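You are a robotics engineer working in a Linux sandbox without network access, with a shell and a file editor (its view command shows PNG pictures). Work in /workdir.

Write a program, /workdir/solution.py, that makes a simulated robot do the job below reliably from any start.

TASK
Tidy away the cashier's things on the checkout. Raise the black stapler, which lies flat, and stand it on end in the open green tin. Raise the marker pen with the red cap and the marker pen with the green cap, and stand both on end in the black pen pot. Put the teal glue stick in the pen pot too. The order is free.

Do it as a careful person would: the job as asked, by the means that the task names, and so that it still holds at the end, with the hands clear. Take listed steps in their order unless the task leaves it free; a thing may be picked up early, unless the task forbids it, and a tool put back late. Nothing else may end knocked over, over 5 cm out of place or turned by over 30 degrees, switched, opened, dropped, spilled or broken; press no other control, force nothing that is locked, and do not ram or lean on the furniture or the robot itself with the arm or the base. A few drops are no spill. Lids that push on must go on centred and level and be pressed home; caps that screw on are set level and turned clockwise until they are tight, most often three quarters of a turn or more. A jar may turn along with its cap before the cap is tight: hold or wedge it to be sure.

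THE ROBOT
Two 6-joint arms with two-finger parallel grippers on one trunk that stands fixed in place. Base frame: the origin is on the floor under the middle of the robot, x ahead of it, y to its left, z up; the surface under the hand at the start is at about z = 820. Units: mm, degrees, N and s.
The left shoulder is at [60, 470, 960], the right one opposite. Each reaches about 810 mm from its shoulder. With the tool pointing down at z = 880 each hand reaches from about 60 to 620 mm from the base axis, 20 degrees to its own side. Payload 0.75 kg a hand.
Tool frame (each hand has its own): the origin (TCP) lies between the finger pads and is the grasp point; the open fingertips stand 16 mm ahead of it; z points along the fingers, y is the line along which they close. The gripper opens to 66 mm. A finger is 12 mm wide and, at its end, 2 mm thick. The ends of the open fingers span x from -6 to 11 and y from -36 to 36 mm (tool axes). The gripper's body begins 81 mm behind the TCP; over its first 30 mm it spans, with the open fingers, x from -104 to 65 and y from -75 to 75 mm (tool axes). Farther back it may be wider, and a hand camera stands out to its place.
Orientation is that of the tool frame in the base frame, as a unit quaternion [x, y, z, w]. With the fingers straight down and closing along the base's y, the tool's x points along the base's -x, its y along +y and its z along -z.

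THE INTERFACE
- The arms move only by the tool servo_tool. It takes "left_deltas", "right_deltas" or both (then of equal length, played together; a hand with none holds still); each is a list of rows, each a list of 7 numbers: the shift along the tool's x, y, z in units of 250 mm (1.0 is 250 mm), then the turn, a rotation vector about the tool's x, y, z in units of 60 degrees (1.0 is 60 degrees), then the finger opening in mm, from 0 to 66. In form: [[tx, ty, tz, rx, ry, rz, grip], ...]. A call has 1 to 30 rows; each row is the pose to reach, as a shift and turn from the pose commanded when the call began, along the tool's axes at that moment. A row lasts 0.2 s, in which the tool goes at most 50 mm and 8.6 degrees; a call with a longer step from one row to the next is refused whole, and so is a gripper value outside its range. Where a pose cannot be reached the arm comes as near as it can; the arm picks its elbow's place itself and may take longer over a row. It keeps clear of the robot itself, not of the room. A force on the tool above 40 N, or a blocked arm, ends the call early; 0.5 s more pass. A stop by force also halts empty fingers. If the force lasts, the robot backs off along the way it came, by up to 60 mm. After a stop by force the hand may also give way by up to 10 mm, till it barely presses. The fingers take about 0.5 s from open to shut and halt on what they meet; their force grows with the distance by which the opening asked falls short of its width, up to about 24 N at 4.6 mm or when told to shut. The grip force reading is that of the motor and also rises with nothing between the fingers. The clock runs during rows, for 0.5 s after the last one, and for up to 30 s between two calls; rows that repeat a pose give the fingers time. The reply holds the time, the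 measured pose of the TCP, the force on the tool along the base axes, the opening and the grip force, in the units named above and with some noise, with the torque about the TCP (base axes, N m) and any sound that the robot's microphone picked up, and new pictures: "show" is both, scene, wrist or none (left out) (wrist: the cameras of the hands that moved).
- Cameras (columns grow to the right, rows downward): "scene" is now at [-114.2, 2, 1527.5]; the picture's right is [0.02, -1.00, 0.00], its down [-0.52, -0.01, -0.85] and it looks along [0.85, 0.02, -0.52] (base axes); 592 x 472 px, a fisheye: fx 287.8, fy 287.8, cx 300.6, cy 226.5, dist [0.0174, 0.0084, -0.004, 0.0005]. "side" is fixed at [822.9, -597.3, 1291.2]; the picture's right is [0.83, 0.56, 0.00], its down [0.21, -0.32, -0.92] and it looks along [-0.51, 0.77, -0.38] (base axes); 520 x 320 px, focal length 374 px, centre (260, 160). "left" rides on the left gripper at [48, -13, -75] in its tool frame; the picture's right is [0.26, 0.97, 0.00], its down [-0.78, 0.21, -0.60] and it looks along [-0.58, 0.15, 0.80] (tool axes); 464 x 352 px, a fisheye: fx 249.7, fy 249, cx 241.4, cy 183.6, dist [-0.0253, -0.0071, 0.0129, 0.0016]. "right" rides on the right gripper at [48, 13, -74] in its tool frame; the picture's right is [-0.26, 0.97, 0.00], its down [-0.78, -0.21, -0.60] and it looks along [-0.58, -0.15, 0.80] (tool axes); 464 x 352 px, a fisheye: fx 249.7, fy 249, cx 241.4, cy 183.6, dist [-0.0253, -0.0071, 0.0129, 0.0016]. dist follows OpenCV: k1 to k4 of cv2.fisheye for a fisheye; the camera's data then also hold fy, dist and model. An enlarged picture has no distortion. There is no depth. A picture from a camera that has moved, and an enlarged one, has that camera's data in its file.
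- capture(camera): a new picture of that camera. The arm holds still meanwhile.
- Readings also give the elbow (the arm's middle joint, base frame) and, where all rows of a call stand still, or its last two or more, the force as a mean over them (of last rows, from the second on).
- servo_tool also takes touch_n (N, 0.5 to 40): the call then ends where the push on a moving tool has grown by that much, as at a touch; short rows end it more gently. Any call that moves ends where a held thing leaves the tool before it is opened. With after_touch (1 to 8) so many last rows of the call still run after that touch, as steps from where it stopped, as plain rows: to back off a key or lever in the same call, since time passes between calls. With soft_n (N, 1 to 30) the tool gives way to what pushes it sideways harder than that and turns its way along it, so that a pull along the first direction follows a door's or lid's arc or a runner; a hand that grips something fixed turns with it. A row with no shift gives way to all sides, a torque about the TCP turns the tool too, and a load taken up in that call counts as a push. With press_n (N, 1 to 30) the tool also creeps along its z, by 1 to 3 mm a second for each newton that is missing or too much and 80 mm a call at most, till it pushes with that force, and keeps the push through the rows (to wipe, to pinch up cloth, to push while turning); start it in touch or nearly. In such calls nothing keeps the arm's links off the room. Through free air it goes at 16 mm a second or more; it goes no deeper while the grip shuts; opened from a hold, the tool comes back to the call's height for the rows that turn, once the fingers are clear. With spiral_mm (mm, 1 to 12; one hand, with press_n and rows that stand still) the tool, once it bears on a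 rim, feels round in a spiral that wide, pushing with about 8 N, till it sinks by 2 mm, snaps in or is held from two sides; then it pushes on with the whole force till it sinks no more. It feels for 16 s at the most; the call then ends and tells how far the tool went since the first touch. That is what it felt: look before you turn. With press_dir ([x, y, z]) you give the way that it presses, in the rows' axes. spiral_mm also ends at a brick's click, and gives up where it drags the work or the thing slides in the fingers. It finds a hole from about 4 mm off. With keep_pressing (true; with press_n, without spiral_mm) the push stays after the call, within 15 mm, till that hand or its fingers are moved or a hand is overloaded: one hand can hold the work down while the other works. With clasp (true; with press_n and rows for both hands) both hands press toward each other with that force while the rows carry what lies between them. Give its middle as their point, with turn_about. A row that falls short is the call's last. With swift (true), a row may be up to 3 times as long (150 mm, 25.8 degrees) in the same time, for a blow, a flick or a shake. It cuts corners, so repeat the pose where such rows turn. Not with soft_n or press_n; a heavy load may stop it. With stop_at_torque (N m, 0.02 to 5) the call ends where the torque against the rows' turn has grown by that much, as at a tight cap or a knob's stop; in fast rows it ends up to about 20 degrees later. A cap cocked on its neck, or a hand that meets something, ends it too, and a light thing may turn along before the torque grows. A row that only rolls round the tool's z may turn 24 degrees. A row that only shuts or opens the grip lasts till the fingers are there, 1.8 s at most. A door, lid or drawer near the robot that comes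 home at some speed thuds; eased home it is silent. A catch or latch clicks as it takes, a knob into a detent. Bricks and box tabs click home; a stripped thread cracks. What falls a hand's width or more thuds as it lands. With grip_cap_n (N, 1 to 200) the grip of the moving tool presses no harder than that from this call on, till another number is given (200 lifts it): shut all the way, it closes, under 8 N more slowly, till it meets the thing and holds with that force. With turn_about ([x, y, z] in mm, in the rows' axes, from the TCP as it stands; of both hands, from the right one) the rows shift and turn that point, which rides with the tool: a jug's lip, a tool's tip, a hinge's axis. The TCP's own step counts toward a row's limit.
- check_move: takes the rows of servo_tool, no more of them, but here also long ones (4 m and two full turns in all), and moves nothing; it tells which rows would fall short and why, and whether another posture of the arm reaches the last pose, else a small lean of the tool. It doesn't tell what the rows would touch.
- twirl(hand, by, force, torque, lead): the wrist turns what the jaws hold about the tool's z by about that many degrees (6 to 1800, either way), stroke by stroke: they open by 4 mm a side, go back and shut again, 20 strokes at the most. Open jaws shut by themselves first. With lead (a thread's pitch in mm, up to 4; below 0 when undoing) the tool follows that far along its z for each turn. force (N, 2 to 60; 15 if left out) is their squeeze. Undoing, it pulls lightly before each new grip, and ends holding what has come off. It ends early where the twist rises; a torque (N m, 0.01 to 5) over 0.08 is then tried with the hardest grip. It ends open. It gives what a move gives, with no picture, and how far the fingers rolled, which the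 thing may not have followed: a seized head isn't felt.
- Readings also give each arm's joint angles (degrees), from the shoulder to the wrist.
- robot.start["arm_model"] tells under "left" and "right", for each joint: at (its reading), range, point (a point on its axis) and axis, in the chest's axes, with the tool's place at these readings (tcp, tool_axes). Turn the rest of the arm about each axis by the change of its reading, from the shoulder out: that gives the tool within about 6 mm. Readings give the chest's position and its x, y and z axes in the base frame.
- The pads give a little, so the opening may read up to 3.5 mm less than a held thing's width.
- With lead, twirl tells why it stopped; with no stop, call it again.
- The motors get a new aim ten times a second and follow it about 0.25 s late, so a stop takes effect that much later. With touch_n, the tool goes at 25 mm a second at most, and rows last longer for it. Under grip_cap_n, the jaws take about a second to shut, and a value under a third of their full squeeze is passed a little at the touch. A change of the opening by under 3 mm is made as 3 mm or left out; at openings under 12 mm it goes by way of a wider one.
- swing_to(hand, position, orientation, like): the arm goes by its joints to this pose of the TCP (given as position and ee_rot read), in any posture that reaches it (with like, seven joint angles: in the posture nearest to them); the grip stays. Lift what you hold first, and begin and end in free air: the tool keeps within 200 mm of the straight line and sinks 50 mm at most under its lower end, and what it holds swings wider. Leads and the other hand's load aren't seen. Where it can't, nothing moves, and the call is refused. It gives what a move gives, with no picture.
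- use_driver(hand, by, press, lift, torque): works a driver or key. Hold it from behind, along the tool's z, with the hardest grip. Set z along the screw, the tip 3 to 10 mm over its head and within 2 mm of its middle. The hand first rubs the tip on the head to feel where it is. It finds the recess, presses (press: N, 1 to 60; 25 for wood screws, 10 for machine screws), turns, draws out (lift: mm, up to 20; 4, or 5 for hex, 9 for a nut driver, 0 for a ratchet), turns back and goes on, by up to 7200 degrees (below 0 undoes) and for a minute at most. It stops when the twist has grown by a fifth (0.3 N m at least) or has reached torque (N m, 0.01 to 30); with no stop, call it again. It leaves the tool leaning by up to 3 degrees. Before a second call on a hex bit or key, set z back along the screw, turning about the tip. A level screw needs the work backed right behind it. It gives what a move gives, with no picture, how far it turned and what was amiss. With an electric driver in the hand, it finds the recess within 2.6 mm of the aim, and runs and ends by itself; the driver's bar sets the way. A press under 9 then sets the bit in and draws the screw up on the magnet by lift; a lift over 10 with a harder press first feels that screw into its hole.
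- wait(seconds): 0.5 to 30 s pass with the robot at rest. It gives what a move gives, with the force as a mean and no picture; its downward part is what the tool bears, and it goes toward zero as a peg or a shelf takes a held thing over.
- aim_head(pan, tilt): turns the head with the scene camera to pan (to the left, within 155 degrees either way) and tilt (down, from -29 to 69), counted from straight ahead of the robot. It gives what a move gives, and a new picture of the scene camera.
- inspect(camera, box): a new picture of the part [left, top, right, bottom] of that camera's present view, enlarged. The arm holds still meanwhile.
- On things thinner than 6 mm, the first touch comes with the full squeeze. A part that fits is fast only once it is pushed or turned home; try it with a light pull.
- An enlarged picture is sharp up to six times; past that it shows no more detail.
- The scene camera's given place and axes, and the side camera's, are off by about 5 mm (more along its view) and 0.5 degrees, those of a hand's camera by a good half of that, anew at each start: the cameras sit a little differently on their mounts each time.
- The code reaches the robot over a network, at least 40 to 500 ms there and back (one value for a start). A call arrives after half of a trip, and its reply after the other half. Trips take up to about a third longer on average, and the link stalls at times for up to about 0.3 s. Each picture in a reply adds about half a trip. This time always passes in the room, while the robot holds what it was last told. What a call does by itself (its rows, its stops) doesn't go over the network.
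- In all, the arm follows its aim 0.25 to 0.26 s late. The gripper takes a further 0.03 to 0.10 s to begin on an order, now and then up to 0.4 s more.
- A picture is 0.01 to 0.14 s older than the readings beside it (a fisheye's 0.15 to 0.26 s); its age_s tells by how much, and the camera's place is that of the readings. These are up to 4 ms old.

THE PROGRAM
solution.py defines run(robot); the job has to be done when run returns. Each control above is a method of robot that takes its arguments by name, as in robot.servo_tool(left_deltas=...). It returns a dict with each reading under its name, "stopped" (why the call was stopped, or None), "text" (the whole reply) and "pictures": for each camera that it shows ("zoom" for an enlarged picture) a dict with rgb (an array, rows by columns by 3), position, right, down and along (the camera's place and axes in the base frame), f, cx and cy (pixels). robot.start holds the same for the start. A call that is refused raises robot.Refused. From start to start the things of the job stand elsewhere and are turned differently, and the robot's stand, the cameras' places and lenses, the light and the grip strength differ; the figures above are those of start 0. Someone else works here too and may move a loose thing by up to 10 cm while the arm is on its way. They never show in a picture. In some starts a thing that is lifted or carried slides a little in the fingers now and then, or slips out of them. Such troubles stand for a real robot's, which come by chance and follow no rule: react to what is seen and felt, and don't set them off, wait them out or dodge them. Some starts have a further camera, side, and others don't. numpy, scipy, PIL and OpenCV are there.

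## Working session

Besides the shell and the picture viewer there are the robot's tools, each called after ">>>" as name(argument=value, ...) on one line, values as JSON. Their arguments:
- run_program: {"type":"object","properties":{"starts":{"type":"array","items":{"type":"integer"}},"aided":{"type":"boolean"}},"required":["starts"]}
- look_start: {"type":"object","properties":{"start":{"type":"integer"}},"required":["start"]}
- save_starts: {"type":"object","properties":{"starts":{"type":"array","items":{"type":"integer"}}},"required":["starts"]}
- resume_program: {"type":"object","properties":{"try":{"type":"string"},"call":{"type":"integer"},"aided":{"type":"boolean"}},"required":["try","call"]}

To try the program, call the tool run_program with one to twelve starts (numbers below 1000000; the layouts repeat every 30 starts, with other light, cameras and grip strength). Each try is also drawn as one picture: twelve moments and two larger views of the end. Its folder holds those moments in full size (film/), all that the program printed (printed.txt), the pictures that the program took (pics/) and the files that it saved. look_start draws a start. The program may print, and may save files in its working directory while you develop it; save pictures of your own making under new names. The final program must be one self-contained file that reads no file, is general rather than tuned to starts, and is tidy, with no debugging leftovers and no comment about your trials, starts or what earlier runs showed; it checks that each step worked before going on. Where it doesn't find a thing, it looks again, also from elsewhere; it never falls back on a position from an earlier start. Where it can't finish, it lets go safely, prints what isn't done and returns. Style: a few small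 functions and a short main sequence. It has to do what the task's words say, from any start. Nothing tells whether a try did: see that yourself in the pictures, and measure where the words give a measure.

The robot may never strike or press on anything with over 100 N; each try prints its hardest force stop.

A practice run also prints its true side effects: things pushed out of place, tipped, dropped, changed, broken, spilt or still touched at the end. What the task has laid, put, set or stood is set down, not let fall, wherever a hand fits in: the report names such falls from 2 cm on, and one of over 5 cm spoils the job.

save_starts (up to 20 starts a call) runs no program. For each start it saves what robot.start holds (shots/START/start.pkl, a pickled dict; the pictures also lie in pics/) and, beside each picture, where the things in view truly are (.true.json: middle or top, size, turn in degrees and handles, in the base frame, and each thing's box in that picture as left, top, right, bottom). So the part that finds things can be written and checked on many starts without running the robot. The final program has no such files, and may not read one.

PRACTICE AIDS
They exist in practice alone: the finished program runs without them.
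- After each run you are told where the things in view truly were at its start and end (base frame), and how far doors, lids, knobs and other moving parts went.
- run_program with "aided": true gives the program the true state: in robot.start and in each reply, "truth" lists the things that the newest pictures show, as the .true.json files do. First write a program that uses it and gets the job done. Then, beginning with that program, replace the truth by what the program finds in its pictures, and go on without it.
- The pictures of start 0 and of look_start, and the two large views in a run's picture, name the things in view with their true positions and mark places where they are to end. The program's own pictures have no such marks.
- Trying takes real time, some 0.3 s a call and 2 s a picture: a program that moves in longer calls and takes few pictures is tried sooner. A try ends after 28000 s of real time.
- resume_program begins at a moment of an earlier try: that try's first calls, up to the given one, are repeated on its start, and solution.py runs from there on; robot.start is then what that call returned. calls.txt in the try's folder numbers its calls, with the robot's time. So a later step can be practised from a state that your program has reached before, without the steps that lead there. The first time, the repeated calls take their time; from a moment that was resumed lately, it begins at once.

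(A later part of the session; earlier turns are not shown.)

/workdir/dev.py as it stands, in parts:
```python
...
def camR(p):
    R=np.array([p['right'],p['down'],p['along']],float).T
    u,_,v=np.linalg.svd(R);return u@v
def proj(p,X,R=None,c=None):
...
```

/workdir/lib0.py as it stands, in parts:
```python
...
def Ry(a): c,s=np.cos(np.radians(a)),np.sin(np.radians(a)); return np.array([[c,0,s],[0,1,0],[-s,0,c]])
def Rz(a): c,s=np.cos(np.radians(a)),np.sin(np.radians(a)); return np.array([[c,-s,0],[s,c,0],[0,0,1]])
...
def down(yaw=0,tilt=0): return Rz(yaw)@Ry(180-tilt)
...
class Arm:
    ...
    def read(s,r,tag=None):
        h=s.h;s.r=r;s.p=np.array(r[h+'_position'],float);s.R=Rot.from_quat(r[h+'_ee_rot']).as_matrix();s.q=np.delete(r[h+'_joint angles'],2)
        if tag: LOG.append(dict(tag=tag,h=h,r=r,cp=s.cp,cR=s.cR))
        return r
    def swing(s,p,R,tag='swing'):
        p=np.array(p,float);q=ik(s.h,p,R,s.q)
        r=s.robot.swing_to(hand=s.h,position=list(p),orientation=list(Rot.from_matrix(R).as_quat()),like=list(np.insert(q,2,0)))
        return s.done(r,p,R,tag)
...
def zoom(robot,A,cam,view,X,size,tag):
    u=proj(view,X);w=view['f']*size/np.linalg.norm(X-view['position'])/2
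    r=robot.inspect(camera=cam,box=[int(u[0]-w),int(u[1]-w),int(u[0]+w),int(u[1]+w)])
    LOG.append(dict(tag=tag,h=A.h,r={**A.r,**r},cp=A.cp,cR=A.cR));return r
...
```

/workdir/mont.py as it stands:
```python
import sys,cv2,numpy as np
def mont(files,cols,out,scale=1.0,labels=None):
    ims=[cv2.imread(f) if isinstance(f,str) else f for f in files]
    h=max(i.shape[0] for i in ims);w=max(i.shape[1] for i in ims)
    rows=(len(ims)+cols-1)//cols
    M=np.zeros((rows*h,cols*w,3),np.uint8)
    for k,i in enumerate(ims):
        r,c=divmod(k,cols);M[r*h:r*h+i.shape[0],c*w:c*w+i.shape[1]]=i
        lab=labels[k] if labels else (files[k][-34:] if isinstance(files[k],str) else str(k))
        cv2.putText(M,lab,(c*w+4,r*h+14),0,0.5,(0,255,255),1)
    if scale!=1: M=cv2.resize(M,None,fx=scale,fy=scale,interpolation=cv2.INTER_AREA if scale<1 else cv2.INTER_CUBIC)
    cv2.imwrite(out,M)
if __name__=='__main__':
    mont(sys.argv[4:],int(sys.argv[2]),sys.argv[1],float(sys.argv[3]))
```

View /workdir/view/a.png

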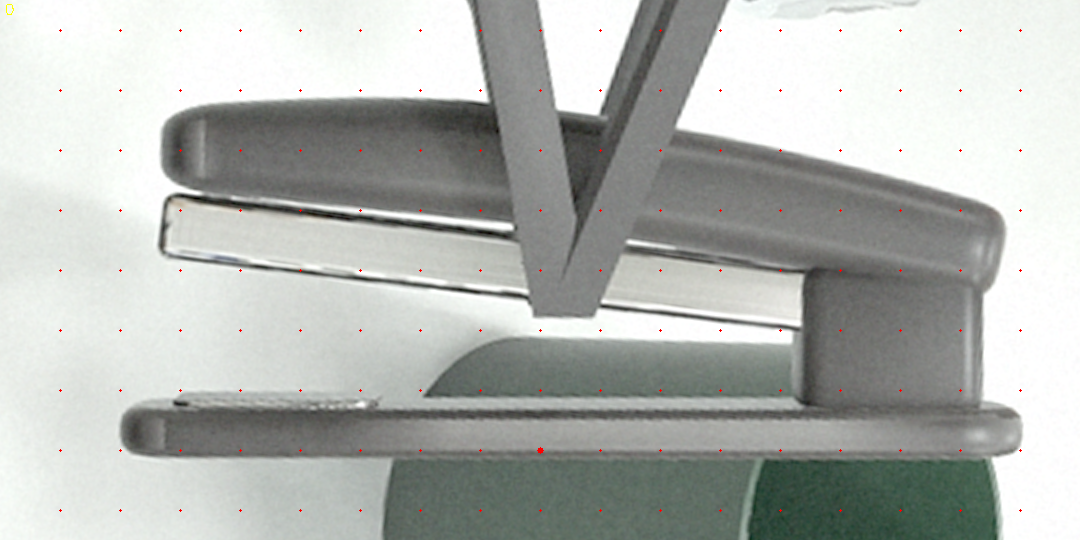

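```bash
cd /workdir; ls -l --time-style=full-iso solution.py runs/011_start3/{solution.py,log.pkl,film.png,printed.txt} | cut -c30-; python3 - <<'E'
from dev import *
from mont import mont
ims=[]
for s in range(12):
    d=pickle.load(open(f'shots/{s}/start.pkl','rb'))
    h='left' if s%2 else 'right'
    p=d['pictures'][h];P=np.array(d[h+'_position']);R=Rot.from_quat(d[h+'_ee_rot']).as_matrix()
    print(s,h,R.T@(p['position']-P),(R.T@camR(p))[:,2],p['f'],p['cx'],p['cy'],p['rgb'].shape,d['pictures']['scene']['f'],d['pictures']['scene']['rgb'].shape)
    im=cv2.resize(cv2.cvtColor(p['rgb'],cv2.COLOR_RGB2BGR),None,fx=2,fy=2)
    for x in(-6,11):
        for y in(-33,33):
            u=proj(p,P+R@[x,y,16])*2;cv2.circle(im,tuple(u.astype(int)),3,(0,0,255),-1)
    ims.append(im[150:430,250:750])
mont(ims,4,'view/a.png',0.8)
E
```

```text
3326 1970-01-01 00:00:00.000000000 +0000 runs/011_start3/film.png
1792 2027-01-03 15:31:12.029703011 +0000 runs/011_start3/log.pkl
1801 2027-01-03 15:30:45.413704206 +0000 runs/011_start3/printed.txt
6956 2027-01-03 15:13:40.964476243 +0000 runs/011_start3/solution.py
6956 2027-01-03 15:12:47.161938061 +0000 solution.py
0 right [ 49.07  12.95 -74.64] [-0.58 -0.15  0.8 ] 249.7 241.4 183.6 (352, 464, 3) 287.8 (472, 592, 3)
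1 left [ 46.17 -13.2  -74.4 ] [-0.58  0.15  0.8 ] 249.7 241.4 183.6 (352, 464, 3) 287.8 (472, 592, 3)
2 right [ 49.3   13.1  -74.96] [-0.58 -0.15  0.8 ] 249.7 241.4 183.6 (352, 464, 3) 287.8 (472, 592, 3)
3 left [ 46.12 -13.25 -74.22] [-0.58  0.15  0.8 ] 249.7 241.4 183.6 (352, 464, 3) 287.8 (472, 592, 3)
4 right [ 49.    12.8  -75.11] [-0.58 -0.15  0.8 ] 249.7 241.4 183.6 (352, 464, 3) 287.8 (472, 592, 3)
5 left [ 45.95 -13.11 -74.19] [-0.57  0.15  0.8 ] 249.7 241.4 183.6 (352, 464, 3) 287.8 (472, 592, 3)
6 right [ 48.95  12.95 -75.14] [-0.58 -0.15  0.8 ] 249.7 241.4 183.6 (352, 464, 3) 287.8 (472, 592, 3)
7 left [ 46.39 -13.16 -74.07] [-0.58  0.15  0.8 ] 249.7 241.4 183.6 (352, 464, 3) 287.8 (472, 592, 3)
8 right [ 49.2   12.9  -75.31] [-0.58 -0.15  0.8 ] 249.7 241.4 183.6 (352, 464, 3) 287.8 (472, 592, 3)
9 left [ 46.37 -13.15 -74.15] [-0.57  0.15  0.8 ] 249.7 241.4 183.6 (352, 464, 3) 287.8 (472, 592, 3)
10 right [ 49.1   13.2  -74.82] [-0.58 -0.15  0.8 ] 249.7 241.4 183.6 (352, 464, 3) 287.8 (472, 592, 3)
11 left [ 46.39 -13.11 -73.89] [-0.58  0.15  0.8 ] 249.7 241.4 183.6 (352, 464, 3) 287.8 (472, 592, 3)
```

View /workdir/view/a.png

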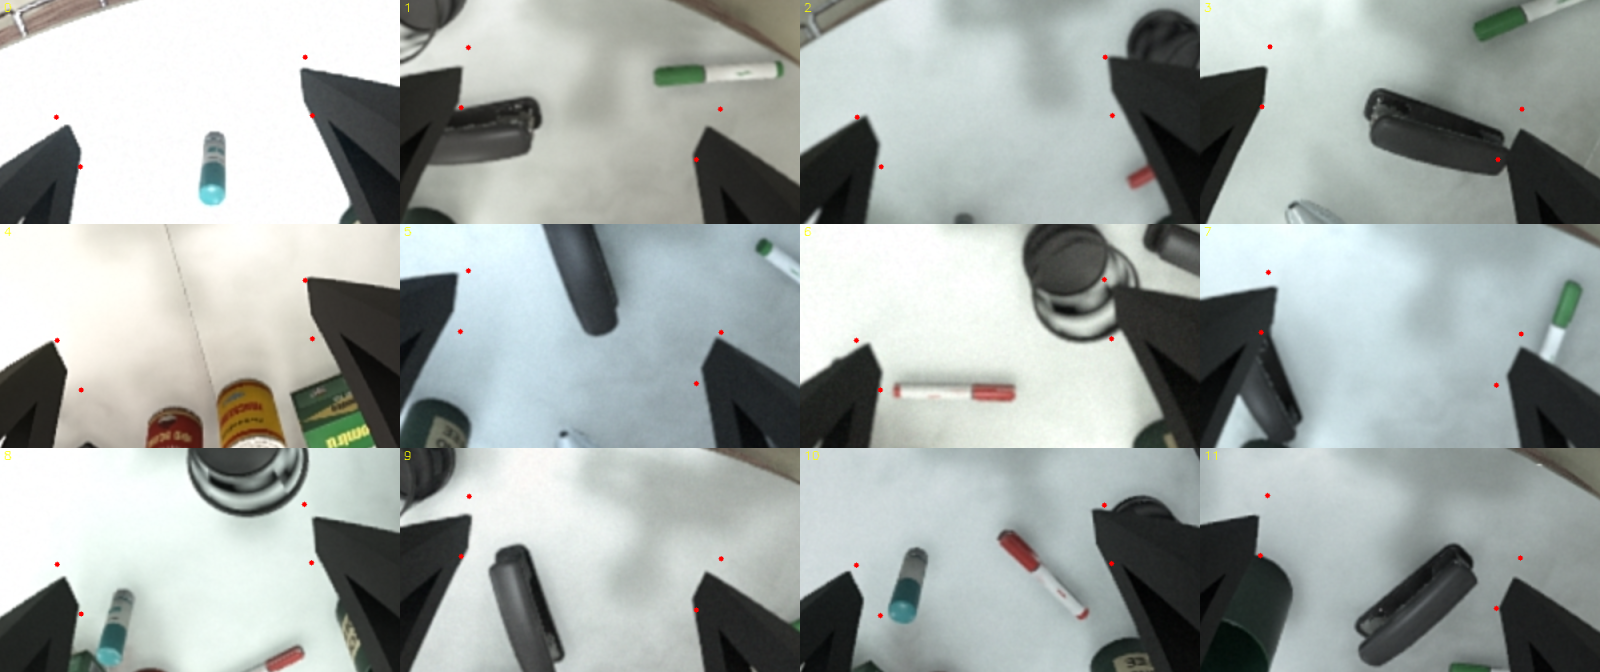

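```bash
cd /workdir; for d in runs/0*; do echo $d $(stat -c %y $d/solution.py | cut -c12-19) $(stat -c %y $d/printed.txt | cut -c12-19) $(stat -c %y $d/log.pkl 2>/dev/null| cut -c12-19) $(tail -1 $d/calls.txt) pics $(ls $d/pics/*.png | wc -l); done; ls -l --time-style=full-iso runs/011_start3/pics/*.png | cut -c30- | sed -n '5,16p'
```

```text
runs/003_start0 14:08:29 14:08:30 pics 4
runs/004_start0 14:11:02 14:11:52 14:11:52 19 16.3 s servo_tool pics 16
runs/005_start0 14:14:40 14:23:25 226 184.7 s capture pics 6
runs/006_start0 14:25:14 14:27:16 14:27:16 49 40.9 s servo_tool pics 4
runs/007_start0 14:28:38 14:30:19 14:35:56 109 125.8 s capture pics 31
runs/008_start0 14:37:44 14:41:54 14:41:54 35 60.2 s capture pics 15
runs/008_start11 14:37:44 14:42:43 14:42:43 36 74.5 s capture pics 15
runs/008_start4 14:37:40 14:42:00 14:42:00 36 61.9 s capture pics 15
runs/009_start0 14:48:27 14:48:27 14:51:27 40 53.0 s servo_tool pics 19
runs/010_start15 14:55:30 15:09:07 15:09:07 117 198.9 s capture pics 36
runs/011_start3 15:13:40 15:30:45 15:31:12 224 330.8 s servo_tool pics 46
69 1970-01-01 00:00:00.000000000 +0000 runs/011_start3/pics/002_scene.png
21 1970-01-01 00:00:00.000000000 +0000 runs/011_start3/pics/003_scene.png
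70 1970-01-01 00:00:00.000000000 +0000 runs/011_start3/pics/006_scene.png
27 1970-01-01 00:00:00.000000000 +0000 runs/011_start3/pics/012_left.png
02 1970-01-01 00:00:00.000000000 +0000 runs/011_start3/pics/016_left.png
25 1970-01-01 00:00:00.000000000 +0000 runs/011_start3/pics/023_zoom.png
99 1970-01-01 00:00:00.000000000 +0000 runs/011_start3/pics/037_scene.png
25 1970-01-01 00:00:00.000000000 +0000 runs/011_start3/pics/043_scene.png
14 1970-01-01 00:00:00.000000000 +0000 runs/011_start3/pics/049_left.png
76 1970-01-01 00:00:00.000000000 +0000 runs/011_start3/pics/053_left.png
28 1970-01-01 00:00:00.000000000 +0000 runs/011_start3/pics/060_scene.png
61 1970-01-01 00:00:00.000000000 +0000 runs/011_start3/pics/066_scene.pngtail: cannot open 'runs/003_start0/calls.txt' for reading: No such file or directory
```

```bash
cd /workdir; cat > exp1.py <<'E'
def main(robot):
    L=Arm(robot,'left');Rr=Arm(robot,'right')
    Rr.swing([260,-470,1130],down());L.swing([260,470,1130],down())
    r=robot.aim_head(pan=0,tilt=45);view=r['pictures']['scene'];L.read(r,'raw')
    for y in(-330,330):
        zoom(robot,L,'scene',view,np.array([450,y,850.]),900,'tile')
    zoom(robot,L,'scene',view,np.array([450,0,850.]),1250,'wide')
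    seen=[]
    for t in r['truth']:
        if t['name'] in('stapler','marker pen','glue stick','pen pot','coffee tin'):
            zoom(robot,L,'scene',view,np.array(t['centre']),260,'z '+t['name'])
E
cat lib0.py exp1.py > solution.py
```

```text
(no output)
```

>>> run_program(starts=[2,4,7,12,14,16,18,22,23,26,28,5], aided=true)

```text
start 2: the program ran to its end; ended at 6 s after 11 calls; force stops 0; side effects: none; picture: runs/012_start2/film.png
truly, at the start (base frame, mm): stapler middle [396.0, 14.0, 836.0], turned 166.0 degrees; grounds tin top [703.0, -170.0, 824.0], turned -148.0 degrees; marker pen middle [312.0, 169.0, 829.0], turned 124.0 degrees; pot of pens top [435.0, -174.0, 824.0], turned -55.0 degrees; marker pen middle [562.0, -170.0, 829.0], turned -70.0 degrees; glue stick middle [591.0, -434.0, 868.0], turned 28.0 degrees; snowman figure middle [601.0, 446.0, 987.0], turned 6.0 degrees; pen pot middle [435.0, -174.0, 869.0], turned -55.0 degrees; shoe polish jar middle [576.0, 325.0, 857.0], turned 6.0 degrees; stapler arm middle [394.0, 14.0, 861.0], turned to -0.0 degrees (shut 0.0, open 9.0); pepper sauce bottle middle [686.0, -433.0, 902.0], turned -84.0 degrees
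truly, at the end (base frame, mm): stapler middle [396.0, 14.0, 836.0], turned 166.0 degrees; grounds tin top [703.0, -170.0, 824.0], turned -148.0 degrees; marker pen middle [312.0, 169.0, 829.0], turned 124.0 degrees; pot of pens top [435.0, -174.0, 824.0], turned -55.0 degrees; marker pen middle [562.0, -170.0, 829.0], turned -70.0 degrees; glue stick middle [591.0, -434.0, 868.0], turned 28.0 degrees; snowman figure middle [601.0, 446.0, 987.0], turned 6.0 degrees; pen pot middle [435.0, -174.0, 869.0], turned -55.0 degrees; shoe polish jar middle [576.0, 325.0, 857.0], turned 6.0 degrees
truly, parts that move: stapler arm turns from 0 (shut) to 9 (open) degrees: -0 at the start, -0 to -0 on the way, -0 at the end

start 4: the program ran to its end; ended at 5 s after 10 calls; force stops 0; side effects: none; picture: runs/012_start4/film.png
truly, at the start (base frame, mm): stapler middle [405.0, 280.0, 836.0], turned 112.0 degrees; grounds tin top [631.0, 86.0, 824.0], turned -58.0 degrees; marker pen middle [302.0, 301.0, 829.0], turned -73.0 degrees; pot of pens top [395.0, 83.0, 824.0], turned -79.0 degrees; marker pen middle [497.0, -49.0, 829.0], turned 6.0 degrees; glue stick middle [454.0, -144.0, 868.0], turned 97.0 degrees; pen pot middle [395.0, 83.0, 869.0], turned -79.0 degrees; stapler arm middle [404.0, 281.0, 861.0], turned to -0.0 degrees (shut 0.0, open 9.0); food tin middle [580.0, -453.0, 875.0], turned -68.0 degrees; coffee tin middle [631.0, 86.0, 875.0], turned -58.0 degrees; food tin middle [604.0, -552.0, 875.0], turned -87.0 degrees; tea box middle [594.0, -322.0, 860.0], turned -75.0 degrees
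truly, at the end (base frame, mm): stapler middle [405.0, 280.0, 836.0], turned 112.0 degrees; grounds tin top [631.0, 86.0, 824.0], turned -58.0 degrees; marker pen middle [302.0, 301.0, 829.0], turned -73.0 degrees; pot of pens top [395.0, 83.0, 824.0], turned -79.0 degrees; marker pen middle [497.0, -49.0, 829.0], turned 6.0 degrees; glue stick middle [454.0, -144.0, 868.0], turned 97.0 degrees; stapler arm middle [404.0, 281.0, 861.0], turned to -0.0 degrees (shut 0.0, open 9.0); food tin middle [580.0, -453.0, 875.0], turned -68.0 degrees; shoe polish jar middle [559.0, 562.0, 857.0], turned 3.0 degrees; snowman figure middle [592.0, 682.0, 987.0], turned 3.0 degrees; food tin middle [604.0, -552.0, 875.0], turned -87.0 degrees; tea box middle [594.0, -322.0, 860.0], turned -75.0 degrees
truly, parts that move: stapler arm turns from 0 (shut) to 9 (open) degrees: -0 at the start, -0 to -0 on the way, -0 at the end

start 7: the program ran to its end; ended at 6 s after 10 calls; force stops 0; side effects: none; picture: runs/012_start7/film.png
truly, at the start (base frame, mm): stapler middle [529.0, 84.0, 836.0], turned 29.0 degrees; marker pen middle [390.0, 362.0, 829.0], turned -171.0 degrees; pot of pens top [451.0, -72.0, 824.0], turned -170.0 degrees; marker pen middle [649.0, -70.0, 829.0], turned 21.0 degrees; glue stick middle [548.0, -245.0, 868.0], turned 14.0 degrees; pen pot middle [451.0, -72.0, 869.0], turned -170.0 degrees; stapler arm middle [531.0, 85.0, 861.0], turned to -0.0 degrees (shut 0.0, open 9.0); coffee tin middle [678.0, 100.0, 875.0], turned 3.0 degrees
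truly, at the end (base frame, mm): stapler middle [529.0, 84.0, 836.0], turned 29.0 degrees; marker pen middle [390.0, 362.0, 829.0], turned -171.0 degrees; pot of pens top [451.0, -72.0, 824.0], turned -170.0 degrees; marker pen middle [649.0, -70.0, 829.0], turned 21.0 degrees; glue stick middle [548.0, -245.0, 868.0], turned 14.0 degrees; snowman figure middle [643.0, 640.0, 987.0], turned 3.0 degrees; shoe polish jar middle [611.0, 520.0, 857.0], turned 3.0 degrees
truly, parts that move: stapler arm turns from 0 (shut) to 9 (open) degrees: -0 at the start, -0 to -0 on the way, -0 at the end

start 12: the program ran to its end; ended at 10 s after 10 calls; force stops 0; side effects: none; picture: runs/012_start12/film.png
truly, at the start (base frame, mm): stapler middle [359.0, 62.0, 836.0], turned 24.0 degrees; marker pen middle [414.0, 280.0, 829.0], turned 109.0 degrees; pot of pens top [329.0, -69.0, 824.0], turned 31.0 degrees; marker pen middle [449.0, -145.0, 829.0], turned 63.0 degrees; glue stick middle [380.0, -377.0, 868.0], turned 154.0 degrees; stapler arm middle [360.0, 62.0, 861.0], turned to -0.0 degrees (shut 0.0, open 9.0); pen pot middle [329.0, -69.0, 869.0], turned 31.0 degrees
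truly, at the end (base frame, mm): stapler middle [359.0, 62.0, 836.0], turned 24.0 degrees; marker pen middle [414.0, 280.0, 829.0], turned 109.0 degrees; pot of pens top [329.0, -69.0, 824.0], turned 31.0 degrees; marker pen middle [449.0, -145.0, 829.0], turned 63.0 degrees; glue stick middle [380.0, -377.0, 868.0], turned 154.0 degrees; food tin middle [518.0, -618.0, 875.0], turned -75.0 degrees; tea box middle [550.0, -490.0, 860.0], turned -83.0 degrees; pepper sauce bottle middle [590.0, -373.0, 902.0], turned -95.0 degrees; snowman figure middle [681.0, 505.0, 987.0], turned -5.0 degrees; food tin middle [529.0, -719.0, 875.0], turned -95.0 degrees
truly, parts that move: stapler arm turns from 0 (shut) to 9 (open) degrees: -0 at the start, -0 to -0 on the way, -0 at the end

start 14: the program ran to its end; ended at 6 s after 11 calls; force stops 0; side effects: none; picture: runs/012_start14/film.png
truly, at the start (base frame, mm): stapler middle [415.0, -125.0, 836.0], turned 46.0 degrees; grounds tin top [708.0, -276.0, 824.0], turned -62.0 degrees; marker pen middle [419.0, 96.0, 829.0], turned 16.0 degrees; pot of pens top [367.0, -325.0, 824.0], turned 9.0 degrees; marker pen middle [613.0, -414.0, 829.0], turned 151.0 degrees; glue stick middle [546.0, -587.0, 868.0], turned 113.0 degrees; pen pot middle [367.0, -325.0, 869.0], turned 9.0 degrees; snowman figure middle [594.0, 310.0, 987.0], turned 7.0 degrees; stapler arm middle [416.0, -123.0, 861.0], turned to -0.0 degrees (shut 0.0, open 9.0)
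truly, at the end (base frame, mm): stapler middle [415.0, -125.0, 836.0], turned 46.0 degrees; grounds tin top [708.0, -276.0, 824.0], turned -62.0 degrees; marker pen middle [419.0, 96.0, 829.0], turned 16.0 degrees; pot of pens top [367.0, -325.0, 824.0], turned 9.0 degrees; marker pen middle [613.0, -414.0, 829.0], turned 151.0 degrees; glue stick middle [546.0, -587.0, 868.0], turned 113.0 degrees; pen pot middle [367.0, -325.0, 869.0], turned 9.0 degrees; snowman figure middle [594.0, 310.0, 987.0], turned 7.0 degrees
truly, parts that move: stapler arm turns from 0 (shut) to 9 (open) degrees: -0 at the start, -0 to -0 on the way, -0 at the end

start 16: the program ran to its end; ended at 6 s after 10 calls; force stops 0; side effects: none; picture: runs/012_start16/film.png
truly, at the start (base frame, mm): stapler middle [308.0, 205.0, 836.0], turned 16.0 degrees; marker pen middle [373.0, 407.0, 829.0], turned -162.0 degrees; pot of pens top [440.0, 125.0, 824.0], turned -1.0 degrees; marker pen middle [448.0, -143.0, 829.0], turned -62.0 degrees; glue stick middle [496.0, -292.0, 868.0], turned 159.0 degrees; stapler arm middle [309.0, 206.0, 861.0], turned to -0.0 degrees (shut 0.0, open 9.0); pen pot middle [440.0, 125.0, 869.0], turned -1.0 degrees; coffee tin middle [554.0, 91.0, 875.0], turned 102.0 degrees
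truly, at the end (base frame, mm): stapler middle [308.0, 205.0, 836.0], turned 16.0 degrees; marker pen middle [373.0, 407.0, 829.0], turned -162.0 degrees; pot of pens top [440.0, 125.0, 824.0], turned -1.0 degrees; marker pen middle [448.0, -143.0, 829.0], turned -62.0 degrees; glue stick middle [496.0, -292.0, 868.0], turned 159.0 degrees; stapler arm middle [309.0, 206.0, 861.0], turned to -0.0 degrees (shut 0.0, open 9.0); snowman figure middle [588.0, 628.0, 987.0], turned 6.0 degrees; shoe polish jar middle [562.0, 507.0, 857.0], turned 6.0 degrees
truly, parts that move: stapler arm turns from 0 (shut) to 9 (open) degrees: -0 at the start, -0 to -0 on the way, -0 at the end

start 18: the program ran to its end; ended at 8 s after 11 calls; force stops 0; side effects: none; picture: runs/012_start18/film.png
truly, at the start (base frame, mm): stapler middle [332.0, 85.0, 836.0], turned -139.0 degrees; marker pen middle [376.0, 322.0, 829.0], turned 23.0 degrees; pot of pens top [349.0, -139.0, 824.0], turned 0.0 degrees; marker pen middle [632.0, -180.0, 829.0], turned 13.0 degrees; glue stick middle [515.0, -192.0, 868.0], turned -170.0 degrees; stapler arm middle [330.0, 84.0, 861.0], turned to -0.0 degrees (shut 0.0, open 9.0); pen pot middle [349.0, -139.0, 869.0], turned 0.0 degrees; coffee tin middle [458.0, -59.0, 875.0], turned 88.0 degrees; pepper sauce bottle middle [606.0, -330.0, 902.0], turned -92.0 degrees; tea box middle [572.0, -449.0, 860.0], turned -80.0 degrees
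truly, at the end (base frame, mm): stapler middle [332.0, 85.0, 836.0], turned -139.0 degrees; grounds tin top [458.0, -59.0, 824.0], turned 88.0 degrees; marker pen middle [376.0, 322.0, 829.0], turned 23.0 degrees; pot of pens top [349.0, -139.0, 824.0], turned 0.0 degrees; marker pen middle [632.0, -180.0, 829.0], turned 13.0 degrees; glue stick middle [515.0, -192.0, 868.0], turned -170.0 degrees; food tin middle [547.0, -578.0, 875.0], turned -72.0 degrees; tea box middle [572.0, -449.0, 860.0], turned -80.0 degrees; snowman figure middle [653.0, 552.0, 987.0], turned -2.0 degrees; pen pot middle [349.0, -139.0, 869.0], turned 0.0 degrees; pepper sauce bottle middle [606.0, -330.0, 902.0], turned -92.0 degrees; shoe polish jar middle [610.0, 436.0, 857.0], turned -2.0 degrees; food tin middle [563.0, -679.0, 875.0], turned -92.0 degrees
truly, parts that move: stapler arm turns from 0 (shut) to 9 (open) degrees: -0 at the start, -0 to -0 on the way, -0 at the end

start 22: the program ran to its end; ended at 6 s after 10 calls; force stops 0; side effects: none; picture: runs/012_start22/film.png
truly, at the start (base frame, mm): stapler middle [411.0, 58.0, 836.0], turned 106.0 degrees; marker pen middle [574.0, 293.0, 829.0], turned 97.0 degrees; pot of pens top [447.0, -84.0, 824.0], turned 95.0 degrees; marker pen middle [631.0, -247.0, 829.0], turned 116.0 degrees; glue stick middle [467.0, -342.0, 868.0], turned 169.0 degrees; stapler arm middle [411.0, 60.0, 861.0], turned to -0.0 degrees (shut 0.0, open 9.0); pen pot middle [447.0, -84.0, 869.0], turned 95.0 degrees; coffee tin middle [609.0, -70.0, 875.0], turned 154.0 degrees
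truly, at the end (base frame, mm): stapler middle [411.0, 58.0, 836.0], turned 106.0 degrees; marker pen middle [574.0, 293.0, 829.0], turned 97.0 degrees; pot of pens top [447.0, -84.0, 824.0], turned 95.0 degrees; marker pen middle [631.0, -247.0, 829.0], turned 116.0 degrees; glue stick middle [467.0, -342.0, 868.0], turned 169.0 degrees
truly, parts that move: stapler arm turns from 0 (shut) to 9 (open) degrees: -0 at the start, -0 to -0 on the way, -0 at the end

start 23: the program ran to its end; ended at 6 s after 11 calls; force stops 0; side effects: none; picture: runs/012_start23/film.png
truly, at the start (base frame, mm): stapler middle [323.0, 408.0, 836.0], turned 65.0 degrees; grounds tin top [625.0, 313.0, 824.0], turned -49.0 degrees; marker pen middle [365.0, 627.0, 829.0], turned 85.0 degrees; pot of pens top [358.0, 199.0, 824.0], turned 109.0 degrees; marker pen middle [593.0, 198.0, 829.0], turned -170.0 degrees; glue stick middle [459.0, -58.0, 868.0], turned 62.0 degrees; stapler arm middle [324.0, 409.0, 861.0], turned to -0.0 degrees (shut 0.0, open 9.0); pen pot middle [358.0, 199.0, 869.0], turned 109.0 degrees
truly, at the end (base frame, mm): stapler middle [323.0, 408.0, 836.0], turned 65.0 degrees; grounds tin top [625.0, 313.0, 824.0], turned -49.0 degrees; marker pen middle [365.0, 627.0, 829.0], turned 85.0 degrees; pot of pens top [358.0, 199.0, 824.0], turned 109.0 degrees; marker pen middle [593.0, 198.0, 829.0], turned -170.0 degrees; glue stick middle [459.0, -58.0, 868.0], turned 62.0 degrees; stapler arm middle [324.0, 409.0, 861.0], turned to -0.0 degrees (shut 0.0, open 9.0); pen pot middle [358.0, 199.0, 869.0], turned 109.0 degrees
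truly, parts that move: stapler arm turns from 0 (shut) to 9 (open) degrees: -0 at the start, -0 to -0 on the way, -0 at the end

start 26: the program ran to its end; ended at 10 s after 11 calls; force stops 0; side effects: none; picture: runs/012_start26/film.png
truly, at the start (base frame, mm): stapler middle [447.0, 30.0, 836.0], turned 145.0 degrees; grounds tin top [650.0, -197.0, 824.0], turned 104.0 degrees; marker pen middle [332.0, 201.0, 829.0], turned -176.0 degrees; pot of pens top [329.0, -122.0, 824.0], turned -158.0 degrees; marker pen middle [506.0, -163.0, 829.0], turned -154.0 degrees; glue stick middle [468.0, -353.0, 868.0], turned 75.0 degrees; stapler arm middle [445.0, 31.0, 861.0], turned to -0.0 degrees (shut 0.0, open 9.0); pen pot middle [329.0, -122.0, 869.0], turned -158.0 degrees; pepper sauce bottle middle [593.0, -436.0, 902.0], turned -91.0 degrees; tea box middle [561.0, -555.0, 860.0], turned -79.0 degrees; coffee tin middle [650.0, -197.0, 875.0], turned 104.0 degrees; soda bottle middle [692.0, -547.0, 928.0], turned -91.0 degrees
truly, at the end (base frame, mm): stapler middle [447.0, 30.0, 836.0], turned 145.0 degrees; grounds tin top [650.0, -197.0, 824.0], turned 104.0 degrees; marker pen middle [332.0, 201.0, 829.0], turned -176.0 degrees; pot of pens top [329.0, -122.0, 824.0], turned -158.0 degrees; marker pen middle [506.0, -163.0, 829.0], turned -154.0 degrees; glue stick middle [468.0, -353.0, 868.0], turned 75.0 degrees; snowman figure middle [621.0, 447.0, 987.0], turned -1.0 degrees; pepper sauce bottle middle [593.0, -436.0, 902.0], turned -91.0 degrees; tea box middle [561.0, -555.0, 860.0], turned -79.0 degrees; food tin middle [539.0, -685.0, 875.0], turned -71.0 degrees; shoe polish jar middle [581.0, 330.0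, 857.0], turned -1.0 degrees; pen pot middle [329.0, -122.0, 869.0], turned -158.0 degrees
truly, parts that move: stapler arm turns from 0 (shut) to 9 (open) degrees: -0 at the start, -0 to -0 on the way, -0 at the end

start 28: the program ran to its end; ended at 6 s after 11 calls; force stops 0; side effects: none; picture: runs/012_start28/film.png
truly, at the start (base frame, mm): stapler middle [332.0, -76.0, 836.0], turned 103.0 degrees; grounds tin top [658.0, -256.0, 824.0], turned -173.0 degrees; marker pen middle [376.0, 83.0, 829.0], turned -74.0 degrees; pot of pens top [453.0, -295.0, 824.0], turned -124.0 degrees; marker pen middle [511.0, -485.0, 829.0], turned 84.0 degrees; glue stick middle [430.0, -496.0, 868.0], turned -5.0 degrees; pen pot middle [453.0, -295.0, 869.0], turned -124.0 degrees; pepper sauce bottle middle [608.0, -557.0, 902.0], turned -96.0 degrees
truly, at the end (base frame, mm): stapler middle [332.0, -76.0, 836.0], turned 103.0 degrees; grounds tin top [658.0, -256.0, 824.0], turned -173.0 degrees; marker pen middle [376.0, 83.0, 829.0], turned -74.0 degrees; marker pen middle [511.0, -485.0, 829.0], turned 84.0 degrees; glue stick middle [430.0, -496.0, 868.0], turned -5.0 degrees; pen pot middle [453.0, -295.0, 869.0], turned -124.0 degrees; pepper sauce bottle middle [608.0, -557.0, 902.0], turned -96.0 degrees

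start 5: the program ran to its end; ended at 8 s after 11 calls; force stops 0; side effects: none; picture: runs/012_start5/film.png
truly, at the start (base frame, mm): stapler middle [346.0, 103.0, 836.0], turned -144.0 degrees; marker pen middle [293.0, 330.0, 829.0], turned 81.0 degrees; pot of pens top [270.0, -156.0, 824.0], turned -177.0 degrees; marker pen middle [558.0, -154.0, 829.0], turned 110.0 degrees; glue stick middle [438.0, -230.0, 868.0], turned -75.0 degrees; stapler arm middle [345.0, 102.0, 861.0], turned to -0.0 degrees (shut 0.0, open 9.0); pen pot middle [270.0, -156.0, 869.0], turned -177.0 degrees; pepper sauce bottle middle [581.0, -309.0, 902.0], turned -91.0 degrees; coffee tin middle [617.0, -4.0, 875.0], turned -157.0 degrees; tea box middle [550.0, -428.0, 860.0], turned -79.0 degrees
truly, at the end (base frame, mm): stapler middle [346.0, 103.0, 836.0], turned -144.0 degrees; marker pen middle [293.0, 330.0, 829.0], turned 81.0 degrees; pot of pens top [270.0, -156.0, 824.0], turned -177.0 degrees; marker pen middle [558.0, -154.0, 829.0], turned 110.0 degrees; glue stick middle [438.0, -230.0, 868.0], turned -75.0 degrees; food tin middle [529.0, -558.0, 875.0], turned -71.0 degrees; snowman figure middle [602.0, 574.0, 987.0], turned -1.0 degrees; tea box middle [550.0, -428.0, 860.0], turned -79.0 degrees; shoe polish jar middle [563.0, 457.0, 857.0], turned -1.0 degrees; pen pot middle [270.0, -156.0, 869.0], turned -177.0 degrees; food tin middle [548.0, -658.0, 875.0], turned -91.0 degrees; pepper sauce bottle middle [581.0, -309.0, 902.0], turned -91.0 degrees
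truly, parts that move: stapler arm turns from 0 (shut) to 9 (open) degrees: -0 at the start, -0 to -0 on the way, -0 at the end
```

```bash
cd /workdir
python3 - <<'E'
import pickle,cv2
from mont import mont
ims=[];lab=[]
for s in (2,16,18,28,23,5):
    L=pickle.load(open(f'runs/012_start{s}/log.pkl','rb'))
    for e in L:
        if e['tag']=='wide':
            v=e['r']['pictures']['zoom'];ims.append(cv2.cvtColor(v['rgb'],cv2.COLOR_RGB2BGR)[60:470]);lab.append(f"{s} f{v['f']}")
mont(ims,3,'view/a.png',1,lab)
E
```

```text
(no output)
```

View /workdir/view/a.png

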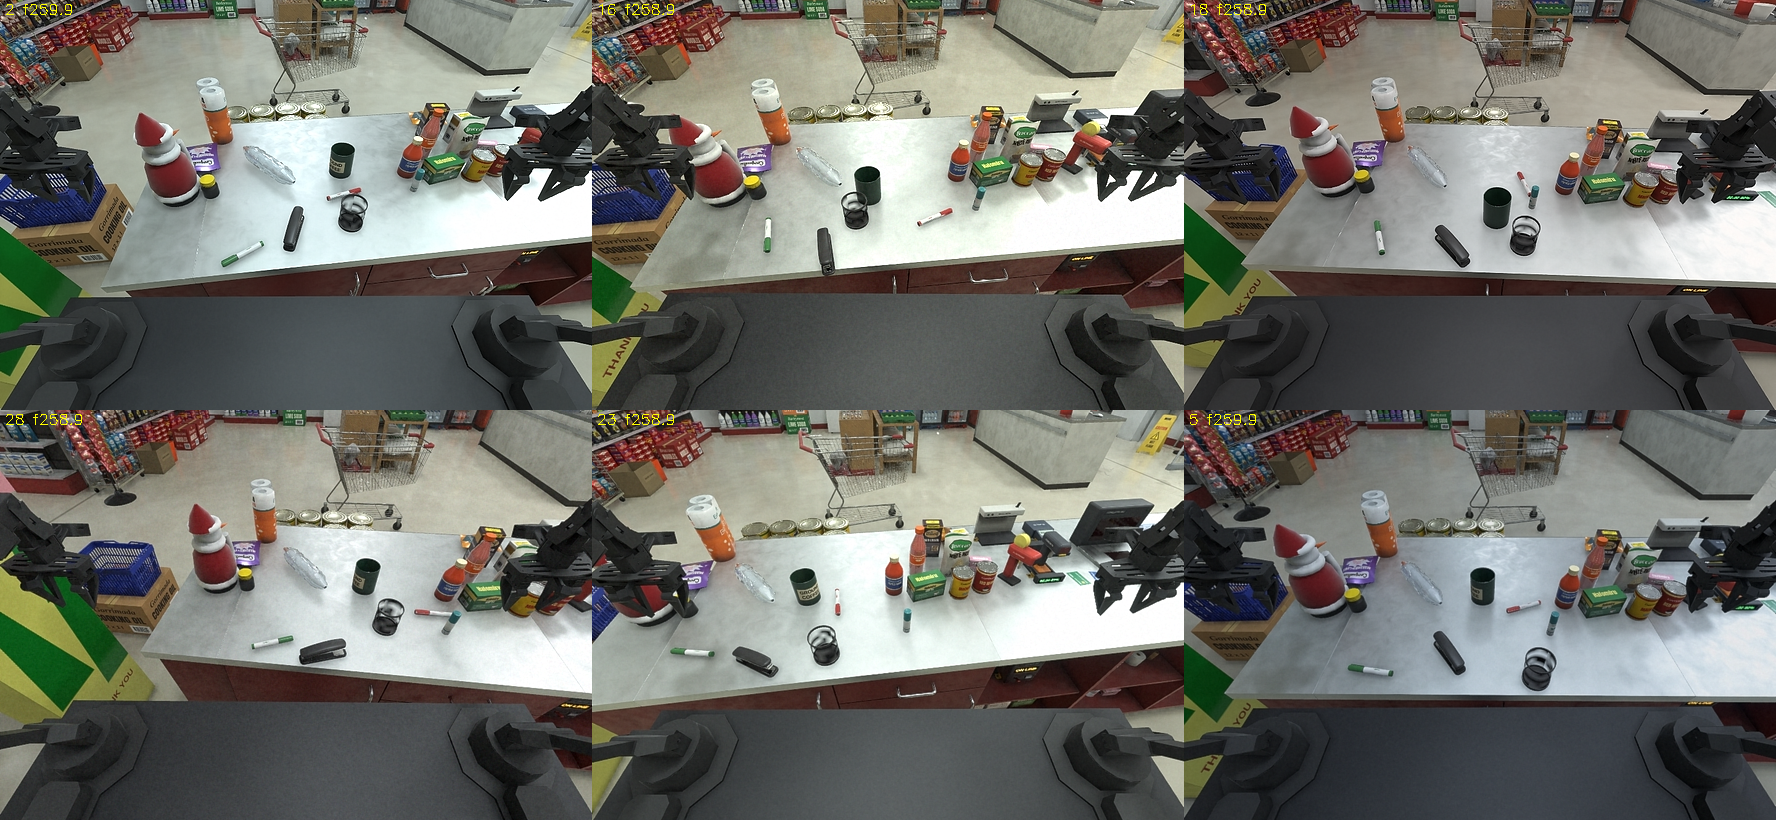

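```bash
cd /workdir; python3 - <<'E'
import pickle,cv2
from mont import mont
ims=[];lab=[]
for s,n in ((2,'pen pot'),(16,'pen pot'),(18,'pen pot'),(5,'pen pot'),(2,'glue stick'),(28,'glue stick'),(16,'stapler'),(4,'coffee tin')):
    L=pickle.load(open(f'runs/012_start{s}/log.pkl','rb'))
    for e in L:
        if e['tag']=='z '+n:
            v=e['r']['pictures']['zoom'];ims.append(cv2.cvtColor(v['rgb'],cv2.COLOR_RGB2BGR)[96:496,96:496]);lab.append(f"{s} f{v['f']}")
mont(ims,4,'view/a.png',1,lab)
E
```

```text
(no output)
```

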